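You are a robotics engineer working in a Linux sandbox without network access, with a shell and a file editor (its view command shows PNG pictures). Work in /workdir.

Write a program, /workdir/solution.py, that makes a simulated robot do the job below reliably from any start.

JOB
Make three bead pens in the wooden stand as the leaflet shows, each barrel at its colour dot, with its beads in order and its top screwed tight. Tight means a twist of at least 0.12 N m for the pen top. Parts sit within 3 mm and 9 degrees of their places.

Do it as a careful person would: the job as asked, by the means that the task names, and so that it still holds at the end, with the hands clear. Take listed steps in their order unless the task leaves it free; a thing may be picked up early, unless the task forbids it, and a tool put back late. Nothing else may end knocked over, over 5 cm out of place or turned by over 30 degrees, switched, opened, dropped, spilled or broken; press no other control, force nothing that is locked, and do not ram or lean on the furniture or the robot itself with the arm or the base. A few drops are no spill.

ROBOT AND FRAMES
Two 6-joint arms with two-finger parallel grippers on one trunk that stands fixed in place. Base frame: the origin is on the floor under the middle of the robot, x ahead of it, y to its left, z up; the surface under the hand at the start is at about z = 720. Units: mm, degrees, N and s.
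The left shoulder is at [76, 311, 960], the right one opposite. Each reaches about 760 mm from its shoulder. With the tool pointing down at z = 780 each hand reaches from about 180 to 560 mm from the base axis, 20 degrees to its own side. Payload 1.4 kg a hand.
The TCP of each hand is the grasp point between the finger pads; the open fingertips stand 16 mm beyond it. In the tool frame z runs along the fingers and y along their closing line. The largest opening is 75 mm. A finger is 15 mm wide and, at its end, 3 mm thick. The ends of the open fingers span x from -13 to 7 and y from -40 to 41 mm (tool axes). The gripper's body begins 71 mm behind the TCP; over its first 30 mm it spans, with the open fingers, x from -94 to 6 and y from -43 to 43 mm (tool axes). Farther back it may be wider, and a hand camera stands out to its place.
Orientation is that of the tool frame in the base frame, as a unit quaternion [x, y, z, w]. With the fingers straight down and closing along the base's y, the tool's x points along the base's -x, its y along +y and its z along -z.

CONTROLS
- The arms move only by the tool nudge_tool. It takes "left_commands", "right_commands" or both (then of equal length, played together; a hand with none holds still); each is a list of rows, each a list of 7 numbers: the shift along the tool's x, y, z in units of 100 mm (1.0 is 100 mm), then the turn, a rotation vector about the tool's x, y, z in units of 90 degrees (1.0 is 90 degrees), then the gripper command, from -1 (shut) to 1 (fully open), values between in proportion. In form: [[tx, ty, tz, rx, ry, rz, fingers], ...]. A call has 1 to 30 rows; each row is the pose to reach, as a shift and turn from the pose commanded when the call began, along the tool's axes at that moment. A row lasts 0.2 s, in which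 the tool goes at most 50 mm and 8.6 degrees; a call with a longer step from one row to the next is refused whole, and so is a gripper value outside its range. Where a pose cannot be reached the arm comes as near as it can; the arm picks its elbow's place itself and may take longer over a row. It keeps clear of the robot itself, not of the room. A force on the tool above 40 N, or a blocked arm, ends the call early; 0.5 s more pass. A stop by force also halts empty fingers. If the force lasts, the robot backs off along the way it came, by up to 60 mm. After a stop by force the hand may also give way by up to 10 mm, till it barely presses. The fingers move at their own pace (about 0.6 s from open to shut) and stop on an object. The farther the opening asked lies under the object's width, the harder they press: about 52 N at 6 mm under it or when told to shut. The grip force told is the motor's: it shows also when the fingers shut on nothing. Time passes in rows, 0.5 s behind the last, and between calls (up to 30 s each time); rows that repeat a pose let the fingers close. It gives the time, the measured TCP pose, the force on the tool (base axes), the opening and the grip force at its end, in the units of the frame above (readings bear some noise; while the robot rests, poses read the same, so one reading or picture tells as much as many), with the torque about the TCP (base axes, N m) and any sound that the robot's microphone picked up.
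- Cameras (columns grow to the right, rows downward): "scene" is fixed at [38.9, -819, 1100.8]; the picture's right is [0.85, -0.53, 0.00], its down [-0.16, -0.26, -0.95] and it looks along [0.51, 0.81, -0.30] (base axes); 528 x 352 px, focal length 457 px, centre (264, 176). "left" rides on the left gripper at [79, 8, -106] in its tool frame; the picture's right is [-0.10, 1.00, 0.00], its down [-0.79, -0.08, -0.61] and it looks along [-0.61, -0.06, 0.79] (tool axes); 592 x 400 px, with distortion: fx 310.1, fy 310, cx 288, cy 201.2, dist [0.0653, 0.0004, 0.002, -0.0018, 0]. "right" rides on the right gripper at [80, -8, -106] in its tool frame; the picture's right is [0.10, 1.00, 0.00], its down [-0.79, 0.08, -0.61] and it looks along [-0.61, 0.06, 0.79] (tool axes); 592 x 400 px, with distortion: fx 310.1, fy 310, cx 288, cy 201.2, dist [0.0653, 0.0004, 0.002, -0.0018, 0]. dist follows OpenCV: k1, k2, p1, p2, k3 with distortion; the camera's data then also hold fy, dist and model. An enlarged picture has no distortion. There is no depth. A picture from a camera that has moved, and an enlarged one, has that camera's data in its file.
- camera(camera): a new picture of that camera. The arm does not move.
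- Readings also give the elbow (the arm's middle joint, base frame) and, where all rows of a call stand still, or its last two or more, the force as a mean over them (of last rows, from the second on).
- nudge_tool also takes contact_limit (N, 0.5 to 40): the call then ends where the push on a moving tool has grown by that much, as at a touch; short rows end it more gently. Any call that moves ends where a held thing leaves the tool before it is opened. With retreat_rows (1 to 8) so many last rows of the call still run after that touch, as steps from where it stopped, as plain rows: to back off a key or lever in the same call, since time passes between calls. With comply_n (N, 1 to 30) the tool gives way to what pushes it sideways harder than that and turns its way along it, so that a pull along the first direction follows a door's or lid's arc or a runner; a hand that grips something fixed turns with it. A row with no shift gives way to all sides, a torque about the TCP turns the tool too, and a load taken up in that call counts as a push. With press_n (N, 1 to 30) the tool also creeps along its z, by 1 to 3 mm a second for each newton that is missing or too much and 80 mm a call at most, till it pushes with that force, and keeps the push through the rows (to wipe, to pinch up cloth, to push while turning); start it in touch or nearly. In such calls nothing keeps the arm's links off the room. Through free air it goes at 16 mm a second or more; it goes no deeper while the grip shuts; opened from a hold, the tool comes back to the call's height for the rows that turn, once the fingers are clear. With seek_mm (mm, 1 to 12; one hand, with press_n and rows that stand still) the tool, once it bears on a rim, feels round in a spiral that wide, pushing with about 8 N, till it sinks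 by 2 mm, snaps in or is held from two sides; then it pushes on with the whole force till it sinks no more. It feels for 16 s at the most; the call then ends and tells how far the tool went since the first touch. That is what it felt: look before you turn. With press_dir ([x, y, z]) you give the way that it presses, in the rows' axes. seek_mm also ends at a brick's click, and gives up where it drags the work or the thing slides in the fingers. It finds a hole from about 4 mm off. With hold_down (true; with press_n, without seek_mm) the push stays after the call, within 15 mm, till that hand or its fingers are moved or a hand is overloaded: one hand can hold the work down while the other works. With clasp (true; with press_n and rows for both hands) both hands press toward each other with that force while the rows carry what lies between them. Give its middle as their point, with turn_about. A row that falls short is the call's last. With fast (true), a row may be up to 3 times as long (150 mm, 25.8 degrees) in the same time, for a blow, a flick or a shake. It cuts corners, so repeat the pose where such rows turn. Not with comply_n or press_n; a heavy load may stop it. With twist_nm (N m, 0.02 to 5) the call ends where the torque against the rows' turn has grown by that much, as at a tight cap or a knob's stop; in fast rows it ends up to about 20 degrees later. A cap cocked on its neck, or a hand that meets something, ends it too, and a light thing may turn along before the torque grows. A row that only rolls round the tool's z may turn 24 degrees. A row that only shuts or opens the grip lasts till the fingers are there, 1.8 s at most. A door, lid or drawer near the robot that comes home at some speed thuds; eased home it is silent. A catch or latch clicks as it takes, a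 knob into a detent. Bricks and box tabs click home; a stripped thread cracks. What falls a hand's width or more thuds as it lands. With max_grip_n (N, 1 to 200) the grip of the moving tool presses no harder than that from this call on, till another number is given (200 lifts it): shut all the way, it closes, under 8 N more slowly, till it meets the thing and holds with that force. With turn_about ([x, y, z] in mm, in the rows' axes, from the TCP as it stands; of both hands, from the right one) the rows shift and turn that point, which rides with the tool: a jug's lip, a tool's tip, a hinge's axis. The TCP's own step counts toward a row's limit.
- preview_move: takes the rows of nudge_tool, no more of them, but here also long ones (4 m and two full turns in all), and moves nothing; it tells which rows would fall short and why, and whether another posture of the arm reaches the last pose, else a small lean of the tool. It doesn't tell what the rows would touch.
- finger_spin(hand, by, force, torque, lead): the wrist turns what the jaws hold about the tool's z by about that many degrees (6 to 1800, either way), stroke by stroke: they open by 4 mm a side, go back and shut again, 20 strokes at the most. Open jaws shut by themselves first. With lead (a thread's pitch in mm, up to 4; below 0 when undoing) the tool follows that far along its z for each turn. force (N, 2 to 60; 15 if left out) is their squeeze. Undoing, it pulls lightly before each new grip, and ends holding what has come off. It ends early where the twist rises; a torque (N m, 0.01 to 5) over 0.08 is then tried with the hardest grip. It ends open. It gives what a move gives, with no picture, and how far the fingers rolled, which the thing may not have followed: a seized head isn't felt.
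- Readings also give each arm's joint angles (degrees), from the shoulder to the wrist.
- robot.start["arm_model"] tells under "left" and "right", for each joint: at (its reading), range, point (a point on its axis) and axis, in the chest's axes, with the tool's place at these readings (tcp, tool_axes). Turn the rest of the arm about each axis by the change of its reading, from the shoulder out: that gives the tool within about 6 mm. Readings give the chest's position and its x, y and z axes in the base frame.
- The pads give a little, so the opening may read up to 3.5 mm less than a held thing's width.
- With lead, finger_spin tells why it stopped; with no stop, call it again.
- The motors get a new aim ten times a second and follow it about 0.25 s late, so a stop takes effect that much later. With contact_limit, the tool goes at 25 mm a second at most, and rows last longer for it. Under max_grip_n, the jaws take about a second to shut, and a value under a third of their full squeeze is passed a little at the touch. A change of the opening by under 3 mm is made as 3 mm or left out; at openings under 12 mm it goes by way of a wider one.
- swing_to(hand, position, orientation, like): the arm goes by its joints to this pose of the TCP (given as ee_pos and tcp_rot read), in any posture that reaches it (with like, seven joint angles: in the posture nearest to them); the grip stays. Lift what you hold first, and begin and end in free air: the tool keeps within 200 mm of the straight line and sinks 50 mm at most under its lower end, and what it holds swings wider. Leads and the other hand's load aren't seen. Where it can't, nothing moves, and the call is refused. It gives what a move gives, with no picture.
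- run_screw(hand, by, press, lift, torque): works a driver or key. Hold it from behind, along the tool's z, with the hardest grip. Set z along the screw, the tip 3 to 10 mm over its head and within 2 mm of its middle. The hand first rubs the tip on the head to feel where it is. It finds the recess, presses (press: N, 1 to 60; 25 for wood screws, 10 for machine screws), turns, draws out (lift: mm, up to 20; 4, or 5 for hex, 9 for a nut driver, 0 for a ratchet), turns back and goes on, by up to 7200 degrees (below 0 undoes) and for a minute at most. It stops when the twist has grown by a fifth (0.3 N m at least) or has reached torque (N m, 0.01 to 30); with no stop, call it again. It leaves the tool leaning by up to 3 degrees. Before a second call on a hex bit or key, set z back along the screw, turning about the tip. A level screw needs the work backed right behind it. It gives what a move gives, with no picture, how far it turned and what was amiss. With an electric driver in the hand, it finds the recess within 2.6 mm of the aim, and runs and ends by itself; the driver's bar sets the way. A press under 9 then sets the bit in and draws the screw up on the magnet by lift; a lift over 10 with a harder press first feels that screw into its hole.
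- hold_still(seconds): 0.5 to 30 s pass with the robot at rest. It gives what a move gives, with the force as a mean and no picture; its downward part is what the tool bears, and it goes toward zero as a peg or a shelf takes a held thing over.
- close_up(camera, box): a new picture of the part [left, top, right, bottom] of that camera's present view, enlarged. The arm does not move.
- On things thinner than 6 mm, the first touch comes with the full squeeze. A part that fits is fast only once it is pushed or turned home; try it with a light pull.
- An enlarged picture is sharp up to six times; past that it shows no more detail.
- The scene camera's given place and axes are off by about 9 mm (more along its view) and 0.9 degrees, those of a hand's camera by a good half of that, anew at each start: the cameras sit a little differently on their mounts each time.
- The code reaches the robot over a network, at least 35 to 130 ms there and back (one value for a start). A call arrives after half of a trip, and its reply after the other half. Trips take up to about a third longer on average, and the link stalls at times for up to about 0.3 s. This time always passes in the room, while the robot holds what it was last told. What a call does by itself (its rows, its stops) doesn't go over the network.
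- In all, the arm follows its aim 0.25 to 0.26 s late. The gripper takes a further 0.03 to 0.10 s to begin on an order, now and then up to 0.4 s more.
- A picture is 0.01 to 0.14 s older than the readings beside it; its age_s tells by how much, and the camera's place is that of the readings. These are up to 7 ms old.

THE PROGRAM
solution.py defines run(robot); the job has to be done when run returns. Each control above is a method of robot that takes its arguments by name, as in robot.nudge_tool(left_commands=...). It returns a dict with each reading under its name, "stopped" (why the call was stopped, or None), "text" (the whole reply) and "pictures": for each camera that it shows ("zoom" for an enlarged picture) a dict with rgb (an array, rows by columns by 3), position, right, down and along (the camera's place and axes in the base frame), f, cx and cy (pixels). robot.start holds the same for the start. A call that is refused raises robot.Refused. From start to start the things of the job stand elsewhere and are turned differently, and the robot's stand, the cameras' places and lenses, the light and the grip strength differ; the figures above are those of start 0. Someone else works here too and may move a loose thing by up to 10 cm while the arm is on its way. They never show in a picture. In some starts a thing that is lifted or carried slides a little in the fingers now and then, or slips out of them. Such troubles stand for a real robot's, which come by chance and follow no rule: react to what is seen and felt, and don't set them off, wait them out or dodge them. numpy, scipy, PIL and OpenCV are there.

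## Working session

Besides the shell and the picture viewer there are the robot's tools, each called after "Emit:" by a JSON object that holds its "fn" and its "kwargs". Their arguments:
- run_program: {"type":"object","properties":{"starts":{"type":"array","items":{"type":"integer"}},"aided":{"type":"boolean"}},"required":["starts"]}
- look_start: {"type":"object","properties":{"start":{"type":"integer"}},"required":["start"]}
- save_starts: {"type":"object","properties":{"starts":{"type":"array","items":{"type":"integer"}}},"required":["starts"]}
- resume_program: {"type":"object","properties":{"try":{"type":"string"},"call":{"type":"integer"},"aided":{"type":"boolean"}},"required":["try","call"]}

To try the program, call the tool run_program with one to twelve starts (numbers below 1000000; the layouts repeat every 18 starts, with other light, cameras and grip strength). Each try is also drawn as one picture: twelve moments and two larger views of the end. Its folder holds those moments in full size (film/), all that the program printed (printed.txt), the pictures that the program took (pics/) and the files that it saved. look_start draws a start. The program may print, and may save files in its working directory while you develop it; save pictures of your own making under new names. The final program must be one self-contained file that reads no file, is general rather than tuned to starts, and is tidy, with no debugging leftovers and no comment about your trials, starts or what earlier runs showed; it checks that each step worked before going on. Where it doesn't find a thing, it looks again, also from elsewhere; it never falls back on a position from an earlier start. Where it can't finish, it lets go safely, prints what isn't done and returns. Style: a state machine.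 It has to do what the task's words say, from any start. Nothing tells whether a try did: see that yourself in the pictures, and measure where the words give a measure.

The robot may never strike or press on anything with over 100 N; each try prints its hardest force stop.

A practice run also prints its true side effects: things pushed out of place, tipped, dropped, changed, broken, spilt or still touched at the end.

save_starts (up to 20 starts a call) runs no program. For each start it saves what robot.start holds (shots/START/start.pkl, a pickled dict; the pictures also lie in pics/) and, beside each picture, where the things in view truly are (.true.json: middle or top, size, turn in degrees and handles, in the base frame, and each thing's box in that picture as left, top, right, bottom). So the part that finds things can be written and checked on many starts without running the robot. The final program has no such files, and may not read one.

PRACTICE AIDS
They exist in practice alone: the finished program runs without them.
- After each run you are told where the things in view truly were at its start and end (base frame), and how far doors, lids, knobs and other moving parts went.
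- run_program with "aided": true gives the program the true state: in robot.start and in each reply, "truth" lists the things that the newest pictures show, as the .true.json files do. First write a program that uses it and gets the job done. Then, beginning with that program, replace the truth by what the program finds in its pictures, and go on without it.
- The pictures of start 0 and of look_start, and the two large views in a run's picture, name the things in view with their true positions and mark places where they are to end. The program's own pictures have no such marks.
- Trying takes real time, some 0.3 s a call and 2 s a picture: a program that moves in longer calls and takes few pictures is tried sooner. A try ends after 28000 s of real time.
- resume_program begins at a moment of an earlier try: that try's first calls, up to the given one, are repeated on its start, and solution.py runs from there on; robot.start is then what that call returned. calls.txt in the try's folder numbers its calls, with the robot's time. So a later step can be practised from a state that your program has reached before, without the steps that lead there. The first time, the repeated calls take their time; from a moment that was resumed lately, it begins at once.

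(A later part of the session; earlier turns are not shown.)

View /tmp/m.png

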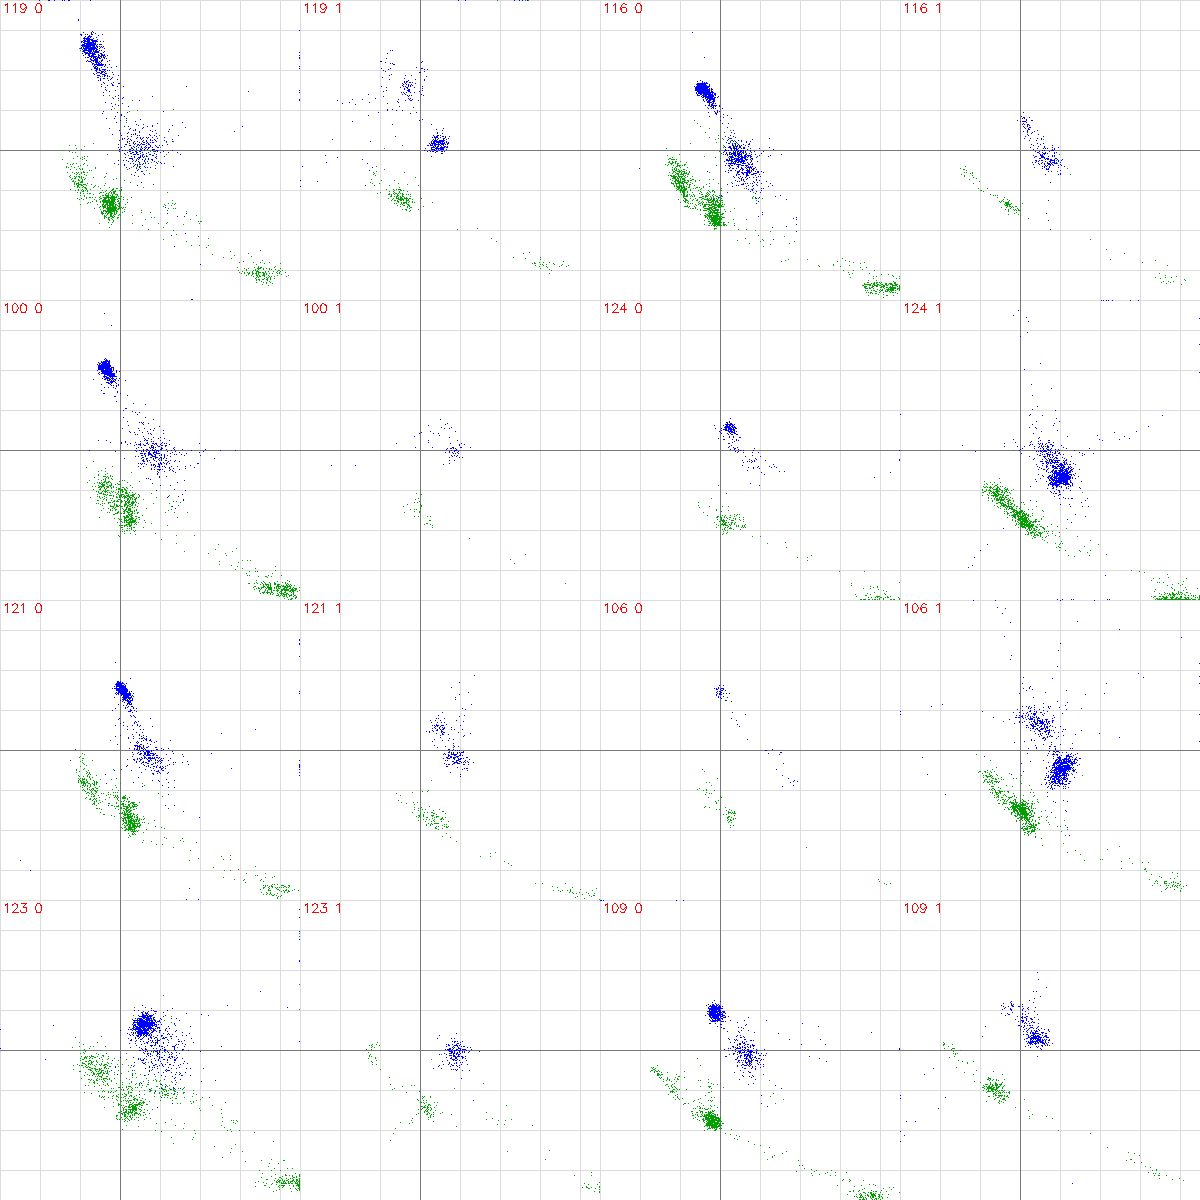

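```bash
cd /workdir; wc -l src/*.py; cat b.sh; cat dev/hooks.py dev/r3.py; cat src/00_head.py src/05_things.py src/10_arm.py
```

```text
    75 src/00_head.py
   126 src/05_things.py
   416 src/10_arm.py
   188 src/20_view.py
   315 src/30_find.py
    81 src/40_calibrate.py
   244 src/50_room.py
   228 src/55_grips.py
   307 src/60_survey.py
   473 src/70_work.py
   201 src/80_job.py
  2654 total
#!/bin/bash
cd /workdir; cat src/[0-8]*.py "$@" > solution.py; python3 -m py_compile solution.py

import pickle,time,os,io
np.set_printoptions(precision=2,suppress=True,linewidth=160)
VIEWS=[]; CALLS=[]; TAG=['']; ARMS={}
_vi=View.__init__
def _vinit(self,arm,q,picture):
    _vi(self,arm,q,picture)
    VIEWS.append(dict(side=arm.side,q=q.copy(),errors=arm.errors.copy(),white=arm.white.copy(),width=arm.width,pic={k:v for k,v in picture.items() if k!='rgb'},t=arm.reply['time_s'],tag=caller(),call=COUNT[0]))
View.__init__=_vinit
COUNT=[0]
_rd=Arm.read
def _read(self,reply):
    _rd(self,reply); p,rot=self.pose()
    if CALLS: CALLS[-1].update(side=self.side,p=p,yt=np.array(yaw_and_tilt(rot)),q=self.q.copy(),aim=self.aim.copy(),aimp=self.true_pose(self.aim)[0],force=self.force,torque=np.array(reply[self.side+'_ft_torque']),w=self.width,sq=self.squeeze)
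Arm.read=_read
class Proxy:
    def __init__(s,robot): s._r=robot; s.start=robot.start; s.Refused=robot.Refused
    def __getattr__(s,name):
        f=getattr(s._r,name)
        def g(**k):
            COUNT[0]+=1
            fr=sys._getframe(1); st=[]
            while fr and len(st)<5: st.append(fr.f_code.co_name); fr=fr.f_back
            e=dict(n=COUNT[0],name=name,tag=TAG[0],stack='<'.join(st),rows=len(k.get('left_commands',k.get('right_commands',[])))); CALLS.append(e)
            r=f(**k)
            e.update(t=r.get('time_s'),stopped=r.get('stopped'),notes=[l for l in r['text'].split('\n') if not l.startswith(('left_','right_','time_s','chest'))][:4] if name not in('close_up','camera') else [],truth=r.get('truth'))
            return r
        return g
import sys
def save_log(robot,**more):
    pickle.dump(dict(views=VIEWS,calls=CALLS,start=START[0],**more),open('log.pkl','wb'))
START=[None]
def wrap_robot(robot):
    START[0]=robot.start; return Proxy(robot)
def _names(): return {id(v):k for k,v in globals().items() if isinstance(v,(type,Shape)) and getattr(v,'__module__','')==View.__module__}
def snap(obj,label=''):
    names=_names()
    class P(pickle.Pickler):
        def persistent_id(s,o):
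            if isinstance(o,Proxy): return 'robot'
            if isinstance(o,type) and o.__name__=='Refused': return 'refused'
            if isinstance(o,np.ndarray) and o.ndim==3 and o.dtype==np.uint8: return 'none'
            return names.get(id(o))
    with open('snap_%d.pkl'%COUNT[0],'wb') as f: P(f,4).dump((obj,COUNT[0],START[0]))
    if label: print('snap',COUNT[0],label)
def unsnap(robot,path):
    class U(pickle.Unpickler):
        def persistent_load(s,k): return robot if k=='robot' else robot.Refused if k=='refused' else None if k=='none' else globals()[k]
        def find_class(s,m,n): return robot.Refused if n.endswith('Refused') else super().find_class(m,n)
    obj,COUNT[0],START[0]=U(open(path,'rb')).load(); return obj
def show(arm,tag=''):
    p,rot=arm.pose(); r=arm.reply
    print(tag,r['time_s'],arm.side[0],p,np.array(yaw_and_tilt(rot)),'F',arm.force,'w',arm.width,arm.squeeze,r['stopped'] or '')
def tell(robot,name,near,tag=''):
    for cam in ('left','right','scene'):
        T=robot.camera(camera=cam).get('truth') or []
        c=[t for t in T if name in t['name'] and np.linalg.norm(np.array(t['centre'])-near)<35]
        if c: break
    print('  truth',tag,[(t['name'],t['centre'],t['tilt'],t['yaw']) for t in c])
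def resume(robot):
    import glob
    for f in sorted(glob.glob('/workdir/runs/*/snap_*.pkl'),key=os.path.getmtime)[::-1][:60]:
        try: obj=unsnap(robot,f)
        except Exception as e: continue
        if all(np.abs(np.array(robot.start[a.side+'_joint angles'])[JOINTS]-a.q).max()<0.6 for a in obj.arms) and abs(max(a.reply['time_s'] for a in obj.arms)-robot.start['time_s'])<3:
            print('resumed',f); return obj
    raise SystemExit('no snapshot')
DBG=[]
def dbg(*a):
    TAG[0]=' '.join(str(x) for x in a[:2] if isinstance(x,str))
    line='%4d '%COUNT[0]+' '.join('%.2f'%x if isinstance(x,(float,np.floating)) else str(np.round(x,1)) if isinstance(x,np.ndarray) else str(x) for x in a)
    open('dbg.txt','a').write(line+'\n')
def caller():
    fr=sys._getframe(2)
    while fr.f_code.co_name in('look','<listcomp>','<genexpr>','_vinit'): fr=fr.f_back
    return fr.f_code.co_name
def STATE(arm):
    if 'truth' not in arm.reply: return
    v=arm.look(4,at=arm.locate(HEEL)-20*UP); T=CALLS[-1]['truth'] or []; p=arm.locate(HEEL)
    c=[t for t in T if np.linalg.norm(np.array(t['centre'])[:2]-p[:2])<20 and ('top' in t['name'] or 'barrel' in t['name'])]
    dbg('  st',[(t['name'][4],t['centre'],t['foot_top_z'],t['yaw']) for t in c])
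def HOOK(job,state): pass
SHORT=0
RES=[]; FULL=[0.7]

class Abort(Exception): pass
TROUBLES=[0]; SHORT=0; LIMIT=16
def HOOK(job,state):
    n=state.__name__
    if n=='choose': snap(job); save_log(job.arms[0].robot)
    if n=='recover': TROUBLES[0]+=1
    if TROUBLES[0]>LIMIT or COUNT[0]>2800: raise Abort('too many troubles')
def run(robot):
    robot=wrap_robot(robot)
    try: Job(robot).run()
    except Abort as e: print('ABORT',e)
    finally: save_log(robot)
"""Makes three bead pens in the wooden stand, in the order of the leaflet.

Units are mm and degrees, in the robot's base frame.
"""
import itertools
import re
from collections import Counter
from dataclasses import dataclass, field
from functools import cached_property

import cv2
import numpy as np
from scipy.spatial import cKDTree
from scipy.spatial.transform import Rotation

UP = np.array([0.0, 0.0, 1.0])


class Trouble(Exception):
    """A step did not work; the state machine decides what follows."""


def unit(v):
    return v / np.linalg.norm(v, axis=-1, keepdims=True)


def wrap(angle, period=360.0):
    return (angle + period / 2) % period - period / 2


def heading(v):
    return np.degrees(np.arctan2(v[..., 1], v[..., 0]))


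def level(angle):
    """The level unit vector with this heading."""
    a = np.radians(angle)
    return np.stack([np.cos(a), np.sin(a), np.zeros_like(a)], axis=-1)


def turn(axis, angle):
    """Rotation matrices about one unit axis, for one angle or many."""
    x, y, z = axis
    cross = np.array([[0, -z, y], [z, 0, -x], [-y, x, 0]])
    a = np.radians(np.asarray(angle, float))[..., None, None]
    return np.eye(3) + np.sin(a) * cross + (1 - np.cos(a)) * (cross @ cross)


def spin(rotvec):
    return Rotation.from_rotvec(rotvec, degrees=True).as_matrix()


def rotvec(matrix):
    return Rotation.from_matrix(matrix).as_rotvec(degrees=True)


def frame(axis):
    """The least turn that takes the upright to this axis."""
    hinge = np.cross(UP, axis) + [1e-9, 0, 0]
    return turn(unit(hinge), np.degrees(np.arccos(np.clip(axis[2], -1, 1))))


def circle(radius, z=0.0, count=24, start=0.0):
    return radius * level(start + np.arange(count) * 360 / count) + z * UP


def attitude(yaw, tilt):
    """Tool axes with level jaws and the fingers leaning from straight down toward the heading yaw."""
    return turn(UP, yaw) @ turn((0, -1, 0), tilt) @ np.diag([-1.0, 1.0, -1.0])


def yaw_and_tilt(axes):
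    yaw = heading(axes[:, 1]) - 90
    return wrap(yaw), np.degrees(np.arctan2(axes[:, 2] @ level(yaw), -axes[2, 2]))


# ---------------------------------------------------------------- the things of the job

TABLE_Z = 720.0
MAT_Z = 726.0
BENCH = np.array([[140.0, -640.0], [760.0, 640.0]])


@dataclass(frozen=True)
class Shape:
    """A part with its axis along z: the profile lists (radius, height above its middle)."""
    width: float
    height: float
    profile: tuple
    sides: int = 24

    def hull(self, facing=0.0):
        return np.vstack([circle(r, z, self.sides, facing + 180 / self.sides) for r, z in self.profile])

    @property
    def mouth(self):
        """How far from the middle the bore begins."""
        return self.height / 2 - 0.7


def mirrored(*profile):
    return tuple((r, side * z) for r, z in profile for side in (1, -1))


ROUND = Shape(16.0, 14.0, mirrored((8, 0), (7.7, 2.1), (6.9, 4.0), (5.6, 5.7), (3.9, 7)))
FACETED = Shape(16.0, 14.0, mirrored((9.1, 2.5), (5.2, 7)), 6)
FLAT = Shape(18.0, 8.0, mirrored((8.9, 2.0), (8.0, 2.9), (4.5, 4.1)))
CAP = Shape(12.0, 14.0, ((6.0, -7), (6.0, 4.5), (5.5, 5.8), (3.8, 6.6)), 12)
BORE = 1.9

# Shape and colour of each kind of loose part, and the colour of the light; colours are relative to the mat.
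KINDS = {
    "white": (ROUND, (0.98, 1.02, 1.12)),
    "red": (ROUND, (0.80, 0.15, 0.17)),
    "blue": (ROUND, (0.20, 0.39, 0.89)),
    "yellow": (ROUND, (0.98, 0.89, 0.22)),
    "green": (ROUND, (0.29, 0.66, 0.35)),
    "pink": (FACETED, (0.99, 0.62, 0.86)),
    "teal": (FACETED, (0.16, 0.60, 0.65)),
    "purple": (FACETED, (0.52, 0.29, 0.84)),
    "gold": (FLAT, (0.99, 0.90, 0.46)),
    "black": (FLAT, (0.21, 0.21, 0.24)),
    "top": (CAP, (0.85, 0.83, 0.86)),
}
LIGHT = np.float32([0.94, 0.98, 1.08])

# What goes on each barrel, from the bottom up.
LEAFLET = {
    "pink": ("white", "pink", "gold", "red", "top"),
    "teal": ("blue", "gold", "white", "teal", "top"),
    "purple": ("purple", "yellow", "green", "black", "top"),
}

STAND_TOP_Z = 766.0
RACK_TOP_Z = 750.0
SOCKET_FLOOR_Z = 732.0
SOCKET_RADIUS = 5.25
SOCKET_PITCH = 70.0
DOT_FROM_SOCKET = np.array([-27.0, 0.0, -15.0])
BARREL_RADIUS = 5.0
BARREL_LENGTH = 84.0
ROD_RADIUS = 1.5
ROD_LENGTH = 56.0
COLLAR = 4.0
NIB = 14.0

# Corners of what is fixed round the stand: x and y from its middle, z from the floor.
MAT = np.array([[-160, -419, TABLE_Z - 50], [116, 419, MAT_Z]])
TABLE = np.array([[-208, -900, TABLE_Z - 50], [400, 900, TABLE_Z]])
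FIXTURES = np.array([
    [[-28, -106, MAT_Z], [28, 106, STAND_TOP_Z]],
    [[-35, -112, MAT_Z], [35, 112, MAT_Z + 10]],
    [[64, -347, MAT_Z], [96, -193, RACK_TOP_Z]],
    [[-90, 480, TABLE_Z], [170, 720, TABLE_Z + 110]],
    [[215, -900, TABLE_Z], [600, 900, TABLE_Z + 380]],
])
RACK = np.array([80.0, -270.0, MAT_Z])
PINS = np.array([(x, y, MAT_Z) for x in (-110, -50, 10) for y in (190, 245, 300)])

# The slab that the arms stand on, and how far from it the robot wants its readings to stay.
PLATE = np.array([[-194, -424, 809], [155, 424, 855]])
PLATE_MARGIN = 11.0
BEFORE_PLATE = 205.0

# Within this distance from an arm's base its shoulder alone cannot lower the hand.
UNDER_SHOULDER = 220.0

# A finger in the tool's frame: the rear corner of its tip, and (z, x of its front edge, thickness) up to its root.
FINGERTIP = np.array([6.0, 1.4, 16.0])
HEEL = FINGERTIP * [1, 0, 1]
TIP_WIDTH = 11.0
FINGER = ((16, -5, 3), (12, -9, 4), (7, -14, 5.5), (0, -21, 7), (-7, -28, 9.5), (-14, -35, 13), (-21, -42, 16.5),
          (-29, -51, 20), (-36, -61, 23), (-44, -78, 27), (-51, -92, 29), (-62, -92, 29))

# The corners of a finger's last stretch, with y from its pad: first those of its tip.
FINGER_END = np.array([(6, 0, 16), (-6.5, 0, 16), (6, 3.5, 16), (-4.5, 3.5, 16),
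                       (6, 0, -8), (-27.7, 0, -8), (6.5, 5.5, -8), (-27.5, 5.5, -8)])

# How far a held part may be from where it is thought to be, along its own camera's line of sight.
DEPTH_DOUBT = 2.5

# How far under its neck a barrel is carried.
BARREL_GRIP = 15.0

# Where between the pads a barrel is held still, and at which tilt and height.
HOLD_POINT = np.array([1.0, 0.0, 12.0])
HOLD_TILT = 71.0
HOLD_Z = 786.0

# How far below a top's middle the fingers reach when they turn it, and how wide they open to go back.
TURN_RISE = 5.0
TURN_OPENING = 21.0

# The twist that makes a top tight (N m), and by how much the last strokes together have to exceed it.
TIGHT = 0.12
EXCESS = 0.13

# How far a top sinks in a turn, how far it is turned at most, and how long a stroke is once the grip may slip.
THREAD_PITCH = 0.5
MOST_TURN = 2400.0
SHORT_STROKE = 45.0

# ---------------------------------------------------------------- arms

JOINTS = [0, 1, 3, 4, 5, 6]
BACKLASH = np.array([0.15, 0.04, 0.03, 0.03, 0.07, 0.05])
FRICTION_LAG = np.array([0.40, 1.20, 0.70, 0.85, 0.70, 0.70])
PULSE_LIMIT = np.array([0.0, 0.55, 0.45, 0.55, 0.55, 0.55])
FULL_OPENING = 75.0
STRETCHED = 68.0


class Chain:
    """Kinematics of one arm; every method takes one set of joint angles or many."""

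    def __init__(self, model, chest, chest_axes):
        self.zero = np.array(model["at"])[JOINTS]
        self.limits = np.array(model["range"])[JOINTS]
        self.points = chest + np.array(model["point"])[JOINTS] @ chest_axes
        self.axes = unit(np.array(model["axis"])[JOINTS] @ chest_axes)
        self.tcp = chest + np.array(model["tcp"]) @ chest_axes
        self.tool = Rotation.from_matrix((np.array(model["tool_axes"]) @ chest_axes).T).as_matrix()
        self.base = self.points[0] * [1, 1, 0]

    def links(self, q):
        rot, shift = np.broadcast_to(np.eye(3), q.shape[:-1] + (3, 3)), 0.0
        axes, points = [], []
        for j in range(6):
            axes.append(rot @ self.axes[j])
            points.append(rot @ self.points[j] + shift)
            rot = rot @ turn(self.axes[j], q[..., j] - self.zero[j])
            shift = points[j] - rot @ self.points[j]
        return rot @ self.tcp + shift, rot @ self.tool, np.stack(axes, -2), np.stack(points, -2)

    def pose(self, q):
        return self.links(q)[:2]

    def jacobian(self, q, point=np.zeros(3)):
        """Shift (mm) of a point of the tool and turn (degrees) of the tool per degree of each joint."""
        p, rot, axes, points = self.links(q)
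        arms = (p + rot @ point)[..., None, :] - points
        return np.concatenate([np.radians(np.cross(axes, arms)), axes], -1).swapaxes(-1, -2)

    def load(self, q):
        """Rough torque of gravity on each joint, N m."""
        p, rot, axes, points = self.links(q)
        masses = [(1, 1.2, points[..., 1:3, :].mean(-2)), (2, 1.0, points[..., 2:4, :].mean(-2)),
                  (3, 0.45, points[..., 4, :]), (5, 1.0, p + rot @ [-35.0, 0.0, -110.0])]
        return sum((np.arange(6) <= last) * (axes * np.cross(at[..., None, :] - points, -UP)).sum(-1) * kg
                   for last, kg, at in masses) * 9.81e-3

    def solve(self, p, rot):
        """Elbow-up joint angles for tool poses, and by how much they miss."""
        p, rot = np.asarray(p, float), np.asarray(rot, float)
        shape = np.broadcast_shapes(p.shape[:-1], rot.shape[:-2])
        q = np.broadcast_to([0.0, 25.0, 95.0, 30.0, 90.0, 0.0], shape + (6,)).copy()
        q[..., 0] = self.axes[0, 2] * heading(p - 120 * rot[..., 2] - self.base)
        weight = np.array([1, 1, 1, 4, 4, 4.0])
        for _ in range(40):
            at, axes = self.pose(q)
            twist = rotvec((rot @ axes.swapaxes(-1, -2)).reshape(-1, 3, 3)).reshape(shape + (3,))
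            miss = np.concatenate([p - at, twist], -1) * weight
            if np.abs(miss).max() < 0.01:
                break
            jac = self.jacobian(q) * weight[:, None]
< truncated lines 378-425 >
...ze = reply[self.side + "_grip_force"]
        self.force = np.array(reply[self.side + "_force"])
        self.torque = np.array(reply[self.side + "_ft_torque"])
        angles = np.array(reply[self.side + "_joint angles"])[JOINTS]
        axes = Rotation.from_quat(reply[self.side + "_tcp_rot"]).as_matrix()
        self.note(self.fit_joints(angles, np.array(reply[self.side + "_ee_pos"]), axes))

    def fit_joints(self, angles, p, axes, leeway=0.04):
        """The joint angles that agree best with their own readings and with that of the tool's pose."""
        at, rot = self.chain.pose(angles)
        design = np.vstack([self.chain.jacobian(angles) / 0.06, np.eye(6) / leeway])
        miss = np.r_[p - at, rotvec(axes @ rot.T), np.zeros(6)] / 0.06
        return angles + np.linalg.lstsq(design, miss, rcond=None)[0]

    def note(self, q):
        self.slack = np.clip(self.slack + q - self.q, -BACKLASH, BACKLASH)
        self.q = q

    def bend(self, q, errors=None):
        errors = self.errors if errors is None else errors
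        return errors[:6] + errors[6:12] * self.chain.load(q)

    def true_pose(self, q, errors=None):
        errors = self.errors if errors is None else errors
        p, rot = self.chain.pose(q + self.bend(q, errors))
        return p + rot @ errors[12:15], rot

    def camera_pose(self, q, errors=None):
        errors = self.errors if errors is None else errors
        p, rot = self.true_pose(q, errors)
        return p + rot @ (self.mount_at + errors[15:18]), rot @ self.mount_axes @ spin(errors[18:21])

    def pose(self):
        return self.true_pose(self.q - self.slack)

    @property
    def yaw(self):
        return yaw_and_tilt(self.pose()[1])[0]

    def locate(self, point):
        p, rot = self.pose()
        return p + rot @ point

    def joints_for(self, p, rot):
        q, miss = self.chain.solve(p - rot @ self.errors[12:15], rot)
        return q - self.bend(q), miss

    # ---- commands

    def rows(self, aims):
        p0, rot0 = self.chain.pose(self.aim)
        p, rot = self.chain.pose(np.asarray(aims))
        jaws = np.full(len(p), np.clip(2 * self.opening / FULL_OPENING - 1, -1, 1))
        return np.c_[(p - p0) @ rot0 / 100, rotvec(rot0.T @ rot) / 90, jaws].tolist()

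    def resync(self):
        """Makes the commanded pose known; where the robot refuses that, it is a guess until the next time."""
        self.aim = self.q + self.lag.mean(0)
        p, rot = self.chain.pose(self.aim)
        try:
            self.read(self.robot.swing_to(hand=self.side, position=p.tolist(),
                                          orientation=Rotation.from_matrix(rot).as_quat().tolist(),
                                          like=np.insert(self.aim, 2, 0).tolist()))
            self.in_step = True
        except self.robot.Refused:
            self.in_step = False

    def allowed(self, aims):
        """How many of these aims the robot would reach before it holds the arm back."""
        text = self.robot.preview_move(**{self.side + "_commands": self.rows(aims)})["text"]
        short = re.search(r"fall short: row (\d+)", text)
        return int(short[1]) - 1 if short else len(aims)

    def play(self, aims, **options):
        """Runs the joint aims as rows; tells whether all of them were reached."""
        aims = np.clip(aims, self.chain.limits[:, 0] + 0.2, self.chain.limits[:, 1] - 0.2)
        rows, last = [], self.aim
        for aim in aims:
            (p0, p1), (rot0, rot1) = self.chain.pose(np.array([last, aim]))
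            count = int(max(np.linalg.norm(p1 - p0) / 45, np.linalg.norm(rotvec(rot0.T @ rot1)) / 7.8)) + 1
            rows += [last + (aim - last) * k / count for k in range(1, count + 1)]
            last = aim
        for first in range(0, len(rows), 30):
            batch = rows[first:first + 30]
            count = self.allowed(batch) if self.wary else len(batch)
            whole = count == len(batch)
            if not whole:
                batch = batch[:min(count, 28)] + [([self.aim] + batch)[count]] * 2
            reply = self.robot.nudge_tool(**{self.side + "_commands": self.rows(batch)}, **options)
            self.aim = batch[-1]
            self.read(reply)
            if reply["stopped"] or "out of reach" in reply["text"]:
                self.resync()
                return False
            if not whole:
                return False
        return True

    def rest(self):
        """Lets the arm come to rest after a longer move, and reads where it has got to."""
        if self.creeping:
            self.read(self.robot.hold_still(seconds=0.5))
            self.creeping = False

    def follow(self, path, opening=None, **options):
        """Follows a joint path, leading each joint by its friction lag; the fingers go to opening first."""
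        aims, at, way = [], self.q.copy(), np.zeros(6)
        if opening is not None:
            self.opening, aims = opening, [self.aim] * 2
        for q in path:
            moves = np.abs(q - at) > 0.2
            way = np.where(moves, np.sign(q - at), way)
            at = np.where(moves, q, at)
            aims.append(q + self.lead(way))
        before, self.creeping = self.q, True
        if not self.play(aims + [aims[-1]] * 2, **options):
            return False
        for j in np.flatnonzero(way):
            if len(path) < 3 or abs(path[-1][j] - path[-3][j]) > 0.3:
                if abs(self.q[j] - before[j]) > 0.3:
                    self.learn(j, way[j], self.aim[j] - self.q[j], 0.4)
                    self.slack[j] = way[j] * BACKLASH[j]
        return True

    def lead(self, way):
        return self.lag.mean(0) + way * (self.lag[1] - self.lag[0]) / 2

    def learn(self, j, way, lag, rate):
        change = rate * np.clip(lag - self.lag[int(way > 0), j], -0.8, 0.8)
        self.lag[int(way > 0), j] += change
        self.lag[int(way < 0), j] += change / 2
        middle, half = self.lag[:, j].mean(), np.ptp(self.lag[:, j]) / 2
        self.lag[:, j] = middle + np.array([-1, 1]) * np.clip(half, 0.5 * FRICTION_LAG[j], 1.7 * FRICTION_LAG[j])

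    def resting_aim(self):
        """The nearest aim at which no joint is about to slip."""
        middle, half = self.lag.mean(0), (self.lag[1] - self.lag[0]) / 2
        return self.q + middle + np.clip(self.aim - self.q - middle, -0.3 * half, 0.3 * half)

    def trim(self, step):
        """Turns joints by small steps: a short pulse makes a stuck joint slip only a little."""
        way, before = np.sign(step), self.q
        side = (way > 0).astype(int), np.arange(6)
        rest, edge = self.resting_aim(), self.q + self.lead(way)
        large = np.abs(step) > PULSE_LIMIT
        small = (way != 0) & ~large
        pulse = rest + (edge + way * self.kick[side] + step - rest) / 0.62
        held = np.where(large, edge + step - 0.08 * way * FRICTION_LAG, rest)
        after = np.where(large, edge + step - 0.4 * way * FRICTION_LAG, rest + step / 2)
        aims = [held] * (3 * large.any()) + [np.where(small, pulse, held), after, after]
        if not self.play(aims):
            return False
        moved = (self.q - before) * way
        for j in np.flatnonzero(large):
            self.learn(j, way[j], held[j] - self.q[j], 0.5)
        short = np.where(moved < 0.04, 0.18, np.clip(0.6 * (np.abs(step) - moved), -0.25, 0.1))
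        self.kick[side] = np.clip(self.kick[side] + small * short, -0.6, 0.8)
        for j in np.flatnonzero((way == 0) & (np.abs(self.q - before) > 0.12)):
            self.lag[:, j] -= np.clip(self.q[j] - before[j], -0.25, 0.25)
        return True

    def settle(self, goal, axes, point=np.zeros(3), way=UP, across=0.6, along=1.0, tries=14):
        """Brings a point of the tool to goal, within one tolerance along way and one across it."""
        scale = np.eye(6) / 2.5
        scale[:3, :3] = np.outer(way, way) / along + (np.eye(3) - np.outer(way, way)) / across
        effort = np.array([5.0, 2.5, 2.5, 0.8, 0.6, 1.0])
        least = np.array([0.25, 0.08, 0.12, 0.04, 0.04, 0.4])
        for _ in range(tries):
            p, rot = self.pose()
            miss = scale @ np.r_[goal - p - rot @ point, rotvec(axes @ rot.T)]
            rise = miss[:3] @ way
            if max(np.linalg.norm(miss[:3] - rise * way), abs(rise), np.abs(miss[3:]).max() / 1.3) < 1:
                return True
            jac = scale @ self.chain.jacobian(self.q, point)
            free = np.ones(6, bool)
            while True:
                step = np.linalg.solve((jac * free).T @ (jac * free) + np.diag(0.1 * effort ** 2),
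                                       (jac * free).T @ miss)
                worth = np.where(free, np.abs(step) / least, np.inf)
                if worth.min() > 1 or free.sum() == 1:
                    break
                free[worth.argmin()] = False
            if not self.trim(step + np.sign(step) * BACKLASH - free * self.slack):
                return False
        return False

    def descent(self, point, q, plumb):
        """The joint steps that lower a point of the tool by 1 mm.

        The shoulder alone does it, so that no other joint slips, unless the way is to be plumb.
        """
        jac, step = self.chain.jacobian(q, point), np.zeros(6)
        if plumb and q[2] > STRETCHED:
            step[1:4] = np.linalg.lstsq(jac[:, 1:4], -np.eye(6)[2], rcond=None)[0]
        else:
            step[1] = -1 / jac[2, 1]
        return step

    def arc(self, point, q, plumb=False):
        """How a point of the tool moves in a dip by 1 mm."""
        return self.chain.jacobian(q, point)[:3] @ self.descent(point, q, plumb)

    def dip(self, depth, point, pace=2.5, again=False, plumb=False):
        """Lowers a point of the tool; tells how far it went."""
        step, height = depth * self.descent(point, self.q, plumb), self.locate(point)[2]
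        edge = np.where(step != 0, self.q + self.lead(np.sign(step)), self.resting_aim())
        if self.q[2] < STRETCHED:
            edge[2] = self.q[2] - 0.25 * np.sign(depth)
        edge = self.aim if again else edge
        shares = np.linspace(0, 1, int(abs(depth) / pace) + 2)[1:]
        self.play([edge + share * step for share in np.r_[shares, 1.0]])
        return height - self.locate(point)[2]

    def hover(self, goal, rot, point, height, across, along=2.5, plumb=False):
        """Brings a point of the tool to where a dip by height will take it to goal."""
        arc = self.arc(point, self.joints_for(goal - rot @ point, rot)[0], plumb)
        gate = goal - height * arc
        if np.linalg.norm(self.locate(point) - gate) > 8:
            self.go((gate - rot @ point, *yaw_and_tilt(rot)), pace=6)
        return self.settle(gate, rot, point, unit(arc), across, along)

    def sink(self, depth, point, patience=3):
        """Dips by depth even if the shoulder starts late; tells whether nothing stopped it."""
        gone = self.dip(depth, point, pace=2.0)
        while gone < depth - 0.8 and patience:
            step = self.dip(3.0, point, again=True)
            gone, patience = gone + step, patience - (step < 1.2)
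        return patience > 0

    def touch_down(self, point, z, plumb):
        """Sinks a point of the tool to a height, and on from there until something stops it."""
        self.dip(max(self.locate(point)[2] - z, 0.5), point, pace=2.0, plumb=plumb)
        stalls = 0
        while stalls < (1 if self.force[2] > 3.5 else 3) and self.locate(point)[2] > z - 12:
            stalls = stalls + 1 if self.dip(3.0, point, again=True, plumb=plumb) < 1.2 else 0

    def route(self, stops, pace=25.0):
        """Joint path through (position, yaw, tilt) stops, curving round the arm's base, and its misses."""
        def polar(p, yaw, tilt):
            out = p - self.chain.base
            return np.array([np.hypot(*out[:2]), heading(out), p[2], wrap(yaw - heading(out)), tilt])

        p, rot = self.pose()
        last, knots = polar(p, *yaw_and_tilt(rot)), []
        for stop in stops:
            knot = polar(*stop)
            change = knot - last
            length = np.linalg.norm([change[0], np.radians(change[1]) * knot[0], change[2]])
            count = int(max(length / pace, np.hypot(change[1] + change[3], change[4]) / 5.5)) + 1
            knots += [last + change * k / count for k in range(1, count + 1)]
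            last = knot
        radius, azimuth, z, yaw, tilt = np.array(knots).T
        points = self.chain.base + radius[:, None] * level(azimuth) + z[:, None] * UP
        return self.joints_for(points, attitude(azimuth + yaw, tilt))

    def go(self, *stops, pace=25.0, **options):
        return self.follow(self.route(stops, pace)[0], **options)

    def shift(self, step, pace=10.0):
        p, rot = self.pose()
        return self.go((p + step, *yaw_and_tilt(rot)), pace=pace)

    def rise(self, height, pace=10.0):
        """Lifts the hand, and draws it forward where the plate is in its way."""
        return self.shift([np.clip(BEFORE_PLATE - self.pose()[0][0], 0, height), 0, height], pace)

    def pivot(self, centre, point, yaw, tilt, **options):
        """Turns the tool about the upright through centre, where a point of it stays; gives how far it may turn."""
        start = self.yaw
        sweep = wrap(yaw - start)
        rot = attitude(start + np.linspace(0, sweep, int(abs(sweep) / 7) + 2)[1:], tilt)
        whole = self.follow(self.joints_for(centre - rot @ point, rot)[0], **options)
        return yaw if whole else self.yaw - 3 * np.sign(sweep)

    def grip(self, opening, **options):
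        self.opening = opening
        return self.play([self.resting_aim()] * 3, **options)

    def twist(self, centre):
        """The torque on the tool about the upright through centre, N m."""
        return self.torque[2] + np.cross(self.pose()[0] - centre, self.force)[2] / 1000

    # ---- pictures

    def look(self, zoom=1.0, at=None, centre=None):
        """A picture without distortion, enlarged round a point of the room or a pixel of the full view."""
        self.rest()
        half = self.frame_size / zoom / 2
        if at is not None:
            p, axes = self.camera_pose(self.q - self.slack)
            local = (at - p) @ axes
            centre = [self.lens["cx"], self.lens["cy"]] + self.lens["f"] * local[:2] / max(local[2], 1.0)
        centre = np.clip(half if centre is None else centre, half, self.frame_size - half)
        box = np.rint(np.r_[centre - half, centre + half]).astype(int).tolist()
        picture = self.robot.close_up(camera=self.side, box=box)["pictures"]["zoom"]
        rot = camera_axes(picture) @ self.mount_axes.T
        crept = self.fit_joints(self.q, picture["position"] - rot @ self.mount_at, rot, 0.5)
        if np.abs(crept - self.q).max() > 0.1:
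            self.note(crept)
        return View(self, self.q - self.slack, picture)


def camera_axes(picture):
    return Rotation.from_matrix(np.c_[picture["right"], picture["down"], picture["along"]]).as_matrix()
```

```bash
cd /workdir; sed -n 66,122p src/10_arm.py; cat src/20_view.py
```

```text
            step = np.linalg.solve(normal, jac.swapaxes(-1, -2) @ miss[..., None])[..., 0]
            step *= 25 / np.maximum(np.abs(step).max(-1, keepdims=True), 25)
            q = np.clip(q + step, self.limits[:, 0], self.limits[:, 1])
        return q, np.linalg.norm(miss, axis=-1)


class Arm:
    """One arm with its gripper, driven joint by joint so that friction and sag can be made up for.

    q are the joint readings, aim the commanded joint angles, and errors the
    calibrated differences between the readings and the true arm. A wary arm
    asks before each move how far the robot would let it go.
    """

    # Joint offsets, joint flex, tool shift, camera shift, camera turn.
    USUAL_ERRORS = np.r_[np.zeros(6), 0, 0.04, 0.04, 0.3, 0.3, 0, np.zeros(9)]
    ERROR_SPREAD = np.r_[[0.7, 0.8, 1.0, 2.0, 2.0, 2.5], [1e-3, 0.05, 0.05, 0.4, 0.6, 1e-3],
                         [0.8] * 3, [6.0] * 3, [0.8] * 3]

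    def __init__(self, robot, side):
        self.robot, self.side = robot, side
        self.sign = 1 if side == "left" else -1
        start = robot.start
        self.chain = Chain(start["arm_model"][side], np.array(start["chest position"]),
                           np.array(start["chest axes"]))
        picture, tool = start["pictures"][side], Rotation.from_quat(start[side + "_tcp_rot"]).as_matrix()
        self.lens = {key: picture[key] for key in ("f", "cx", "cy")}
        self.frame_size = np.array(picture["rgb"].shape[1::-1])
        self.mount_at = tool.T @ (picture["position"] - np.array(start[side + "_ee_pos"]))
        self.mount_axes = tool.T @ camera_axes(picture)
        self.white = np.array([205.0, 197.0, 185.0])
        self.errors = self.USUAL_ERRORS.copy()
        self.lag = np.array([-FRICTION_LAG, FRICTION_LAG])
        self.kick = np.zeros((2, 6))
        self.slack = np.zeros(6)
        self.q = self.chain.zero.copy()
        self.aim = self.q.copy()
        self.in_step = self.creeping = self.wary = False
        self.read(start)
        self.opening = self.width

    # ---- readings

    def read(self, reply):
        self.reply = reply
        self.width = reply[self.side + "_grip_width"]
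        self.squeeze = reply[self.side + "_grip_force"]
        self.force = np.array(reply[self.side + "_force"])
        self.torque = np.array(reply[self.side + "_ft_torque"])
        angles = np.array(reply[self.side + "_joint angles"])[JOINTS]
        axes = Rotation.from_quat(reply[self.side + "_tcp_rot"]).as_matrix()
        self.note(self.fit_joints(angles, np.array(reply[self.side + "_ee_pos"]), axes))

    def fit_joints(self, angles, p, axes, leeway=0.04):
        """The joint angles that agree best with their own readings and with that of the tool's pose."""
        at, rot = self.chain.pose(angles)
        design = np.vstack([self.chain.jacobian(angles) / 0.06, np.eye(6) / leeway])

# ---------------------------------------------------------------- pictures

class View:
    """A picture of a hand camera, placed in the room by that arm's present calibration."""

    def __init__(self, arm, q, picture):
        self.arm, self.q = arm, q
        self.rgb = np.asarray(picture["rgb"])
        self.f = picture["f"]
        self.centre = np.array([picture["cx"], picture["cy"]]) - 0.5
        self.size = np.array(self.rgb.shape[1::-1])
        self.place()

    def place(self):
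        self.at, self.axes = self.arm.camera_pose(self.q)

    def project(self, points):
        local = (points - self.at) @ self.axes
        return self.centre + self.f * local[..., :2] / np.maximum(local[..., 2:], 1.0)

    def ray(self, pixels):
        flat = (np.asarray(pixels, float) - self.centre) / self.f
        return unit(np.concatenate([flat, np.ones_like(flat[..., :1])], -1) @ self.axes.T)

    def on_level(self, pixels, z):
        ray = self.ray(pixels)
        return self.at + ray * ((z - self.at[2]) / np.minimum(ray[..., 2:], -1e-3))

    def planes(self, pixel):
        """The upright and the sloping plane through a pixel's ray, each as its normal and a point."""
        ray = self.ray(pixel)
        right = unit(np.cross(ray, UP))
        return [(right, self.at), (np.cross(right, ray), self.at)]

    def scale(self, point):
        """Pixels per mm at a point."""
        return self.f / np.maximum((point - self.at) @ self.axes[:, 2], 1.0)

    def shows(self, points, margin=0.0):
        """Whether points lie in the picture, with a margin in mm."""
        pixels, border = self.project(points), margin * self.scale(points)[..., None]
        return np.all((pixels >= border) & (pixels <= self.size - 1 - border), axis=-1)

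    def warp(self, corner, across, down, shape):
        """The picture on a flat grid of the room, in units of the mat's colour."""
        lens = np.array([[self.f, 0, self.centre[0]], [0, self.f, self.centre[1]], [0, 0, 1]])
        grid = lens @ self.axes.T @ np.c_[across, down, corner - self.at]
        middle = corner + across * shape[0] / 2 + down * shape[1] / 2
        shrink = self.scale(middle) * np.linalg.norm(across)
        rgb = self.rgb.astype(np.float32)
        if shrink > 1.3:
            rgb = cv2.GaussianBlur(rgb, (0, 0), 0.4 * shrink)
        flat = cv2.warpPerspective(rgb, grid, tuple(int(n) for n in shape),
                                   flags=cv2.INTER_LINEAR | cv2.WARP_INVERSE_MAP, borderMode=cv2.BORDER_REPLICATE)
        return flat / np.float32(self.arm.white)


class Plan:
    """A view laid onto a level plane of the room."""

    def __init__(self, view, z, detail, bounds=BENCH):
        self.view, self.detail = view, detail
        corners = view.on_level(np.array([[0, 0], [1, 0], [0, 1], [1, 1]]) * (view.size - 1), z)[:, :2]
        low, high = np.clip(corners.min(0), *bounds), np.clip(corners.max(0), *bounds)
        self.corner = np.r_[low, z]
        shape = np.maximum((high - low) * detail, 8)
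        self.image = view.warp(self.corner, np.array([1, 0, 0]) / detail, np.array([0, 1, 0]) / detail, shape)

    def points(self, columns, rows):
        return self.corner + np.stack([columns, rows, np.zeros_like(rows)], -1) / self.detail

    def peaks(self, score, least, apart, margin):
        """The places of the score's peaks, the highest first."""
        size = 2 * int(apart * self.detail) + 1
        rows, columns = np.nonzero((score > least) & (score >= cv2.dilate(score, np.ones((size, size)))))
        order = np.argsort(-score[rows, columns])
        points = self.points(columns[order], rows[order])
        return points[self.view.shows(points, margin)]


class Patch:
    """The part of a view round a point, seen square on, upright and at a fixed scale.

    Places in it are given in mm to the right of and above that point.
    """

    def __init__(self, view, point, half=(20.0, 20.0), detail=4.0):
        self.view, self.point, self.detail = view, point, detail
        self.distance = np.linalg.norm(point - view.at)
        self.along = (point - view.at) / self.distance
        self.right = unit(np.cross(self.along, UP))
        self.up = np.cross(self.right, self.along)
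        self.middle = np.rint(np.array(half) * detail)
        self.image = view.warp(self.room(self.middle * [-1, 1] / detail), self.right / detail,
                               -self.up / detail, 2 * self.middle + 1)

    def room(self, places):
        return self.point + places[..., :1] * self.right + places[..., 1:] * self.up

    def flat(self, points):
        out = points - self.view.at
        return np.stack([out @ self.right, out @ self.up], -1) * (self.distance / (out @ self.along))[..., None]

    def pixel(self, places):
        return self.view.project(self.room(places))

    def sample(self, places, image=None):
        image = self.image if image is None else image
        grid = np.float32(self.middle + places * [1, -1] * self.detail).reshape(1, -1, 2)
        values = cv2.remap(image, grid, None, cv2.INTER_LINEAR, borderMode=cv2.BORDER_REPLICATE)
        return values.reshape(places.shape[:-1] + image.shape[2:])

    def blurred(self, mm):
        return cv2.GaussianBlur(self.image, (0, 0), mm * self.detail)

    def shifted(self, image, places, reach):
        """For each place the square of the image round it."""
        span = int(reach * self.detail)
        padded = np.pad(image, [(span, span)] * 2 + [(0, 0)] * (image.ndim - 2), mode="edge")
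        at = np.clip(np.rint(self.middle + places * [1, -1] * self.detail), 0, 2 * self.middle).astype(int)
        return np.array([padded[row:row + 2 * span + 1, column:column + 2 * span + 1] for column, row in at])

    def summit(self, score):
        """The shift at which a square of scores is highest, and that score."""
        at, best = summit(score)
        return (at - len(score) // 2) * [1, -1] / self.detail, best

    @cached_property
    def slopes(self):
        """The structure tensor of the colours (right-right, right-up, up-up)."""
        down, across = np.gradient(self.blurred(1 / self.detail) * self.detail, axis=(0, 1))
        return np.stack([(across * across).mean(-1), -(across * down).mean(-1), (down * down).mean(-1)], -1)

    def outside(self, places):
        """An image that is 0 within a polygon and 1 outside it."""
        mask = np.ones(self.image.shape[:2], np.float32)
        return cv2.fillPoly(mask, [np.int32(np.rint(self.middle + places * [1, -1] * self.detail))], 0)

    def edges(self, places, normals, reach, faint=0.04):
        """For each place and each shift, how clear an edge with that place's normal shows there."""
        xx, xy, yy = np.moveaxis(self.shifted(self.slopes, places, reach), -1, 0)
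        nx, ny = np.float32(normals).T[:, :, None, None]
        square = nx * nx * xx + 2 * nx * ny * xy + ny * ny * yy
        strength = np.sqrt(xx + yy)
        return np.clip(3 * square / (xx + yy + 1e-9) - 2, 0, 1) * strength / (strength + faint)

    def match(self, places, normals, reach):
        """The shift at which an outline lies best on the edges, and the share of it that does."""
        return self.summit(self.edges(places, normals, reach).mean(0))


def summit(score):
    """Column and row of the highest score, between the pixels, and that score."""
    row, column = np.unravel_index(score.argmax(), score.shape)
    near = np.pad(score, 1, mode="reflect")[row:row + 3, column:column + 3]
    fine = [(a - c) / min(2 * (a - 2 * b + c), -1e-9) for a, b, c in (near[1], near[:, 1])]
    return np.array([column, row]) + fine, score[row, column]


def moved(planes, shift):
    return [(normal, at + shift) for normal, at in planes]


def meeting(planes, guess, leeway=(8.0, 8.0, 8.0)):
    """The point that lies best on the planes, and near the guess where they leave it free."""
    normals = np.array([normal for normal, _ in planes])
    misses = np.array([normal @ (at - guess) for normal, at in planes])
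    return guess + np.linalg.solve(normals.T @ normals + np.diag((0.3 / np.array(leeway)) ** 2), normals.T @ misses)


def rim(places, count=56):
    """Evenly spaced points on the convex outline of places, and their outward normals."""
    hull = cv2.convexHull(np.float32(places))[:, 0].astype(float)
    hull = np.vstack([hull, hull[:1]])
    run = np.r_[0, np.cumsum(np.linalg.norm(np.diff(hull, axis=0), axis=1))]

    def walk(lead):
        stops = (np.arange(count) + lead) % count * run[-1] / count
        return np.c_[np.interp(stops, run, hull[:, 0]), np.interp(stops, run, hull[:, 1])]

    return walk(0), unit(walk(0.4) - walk(-0.4)) @ np.array([[0, -1], [1, 0]])


def beyond(outline, places):
    """How far places lie outside a convex outline."""
    points, normals = outline
    return ((places[:, None] - points) * normals).sum(-1).max(1)
```

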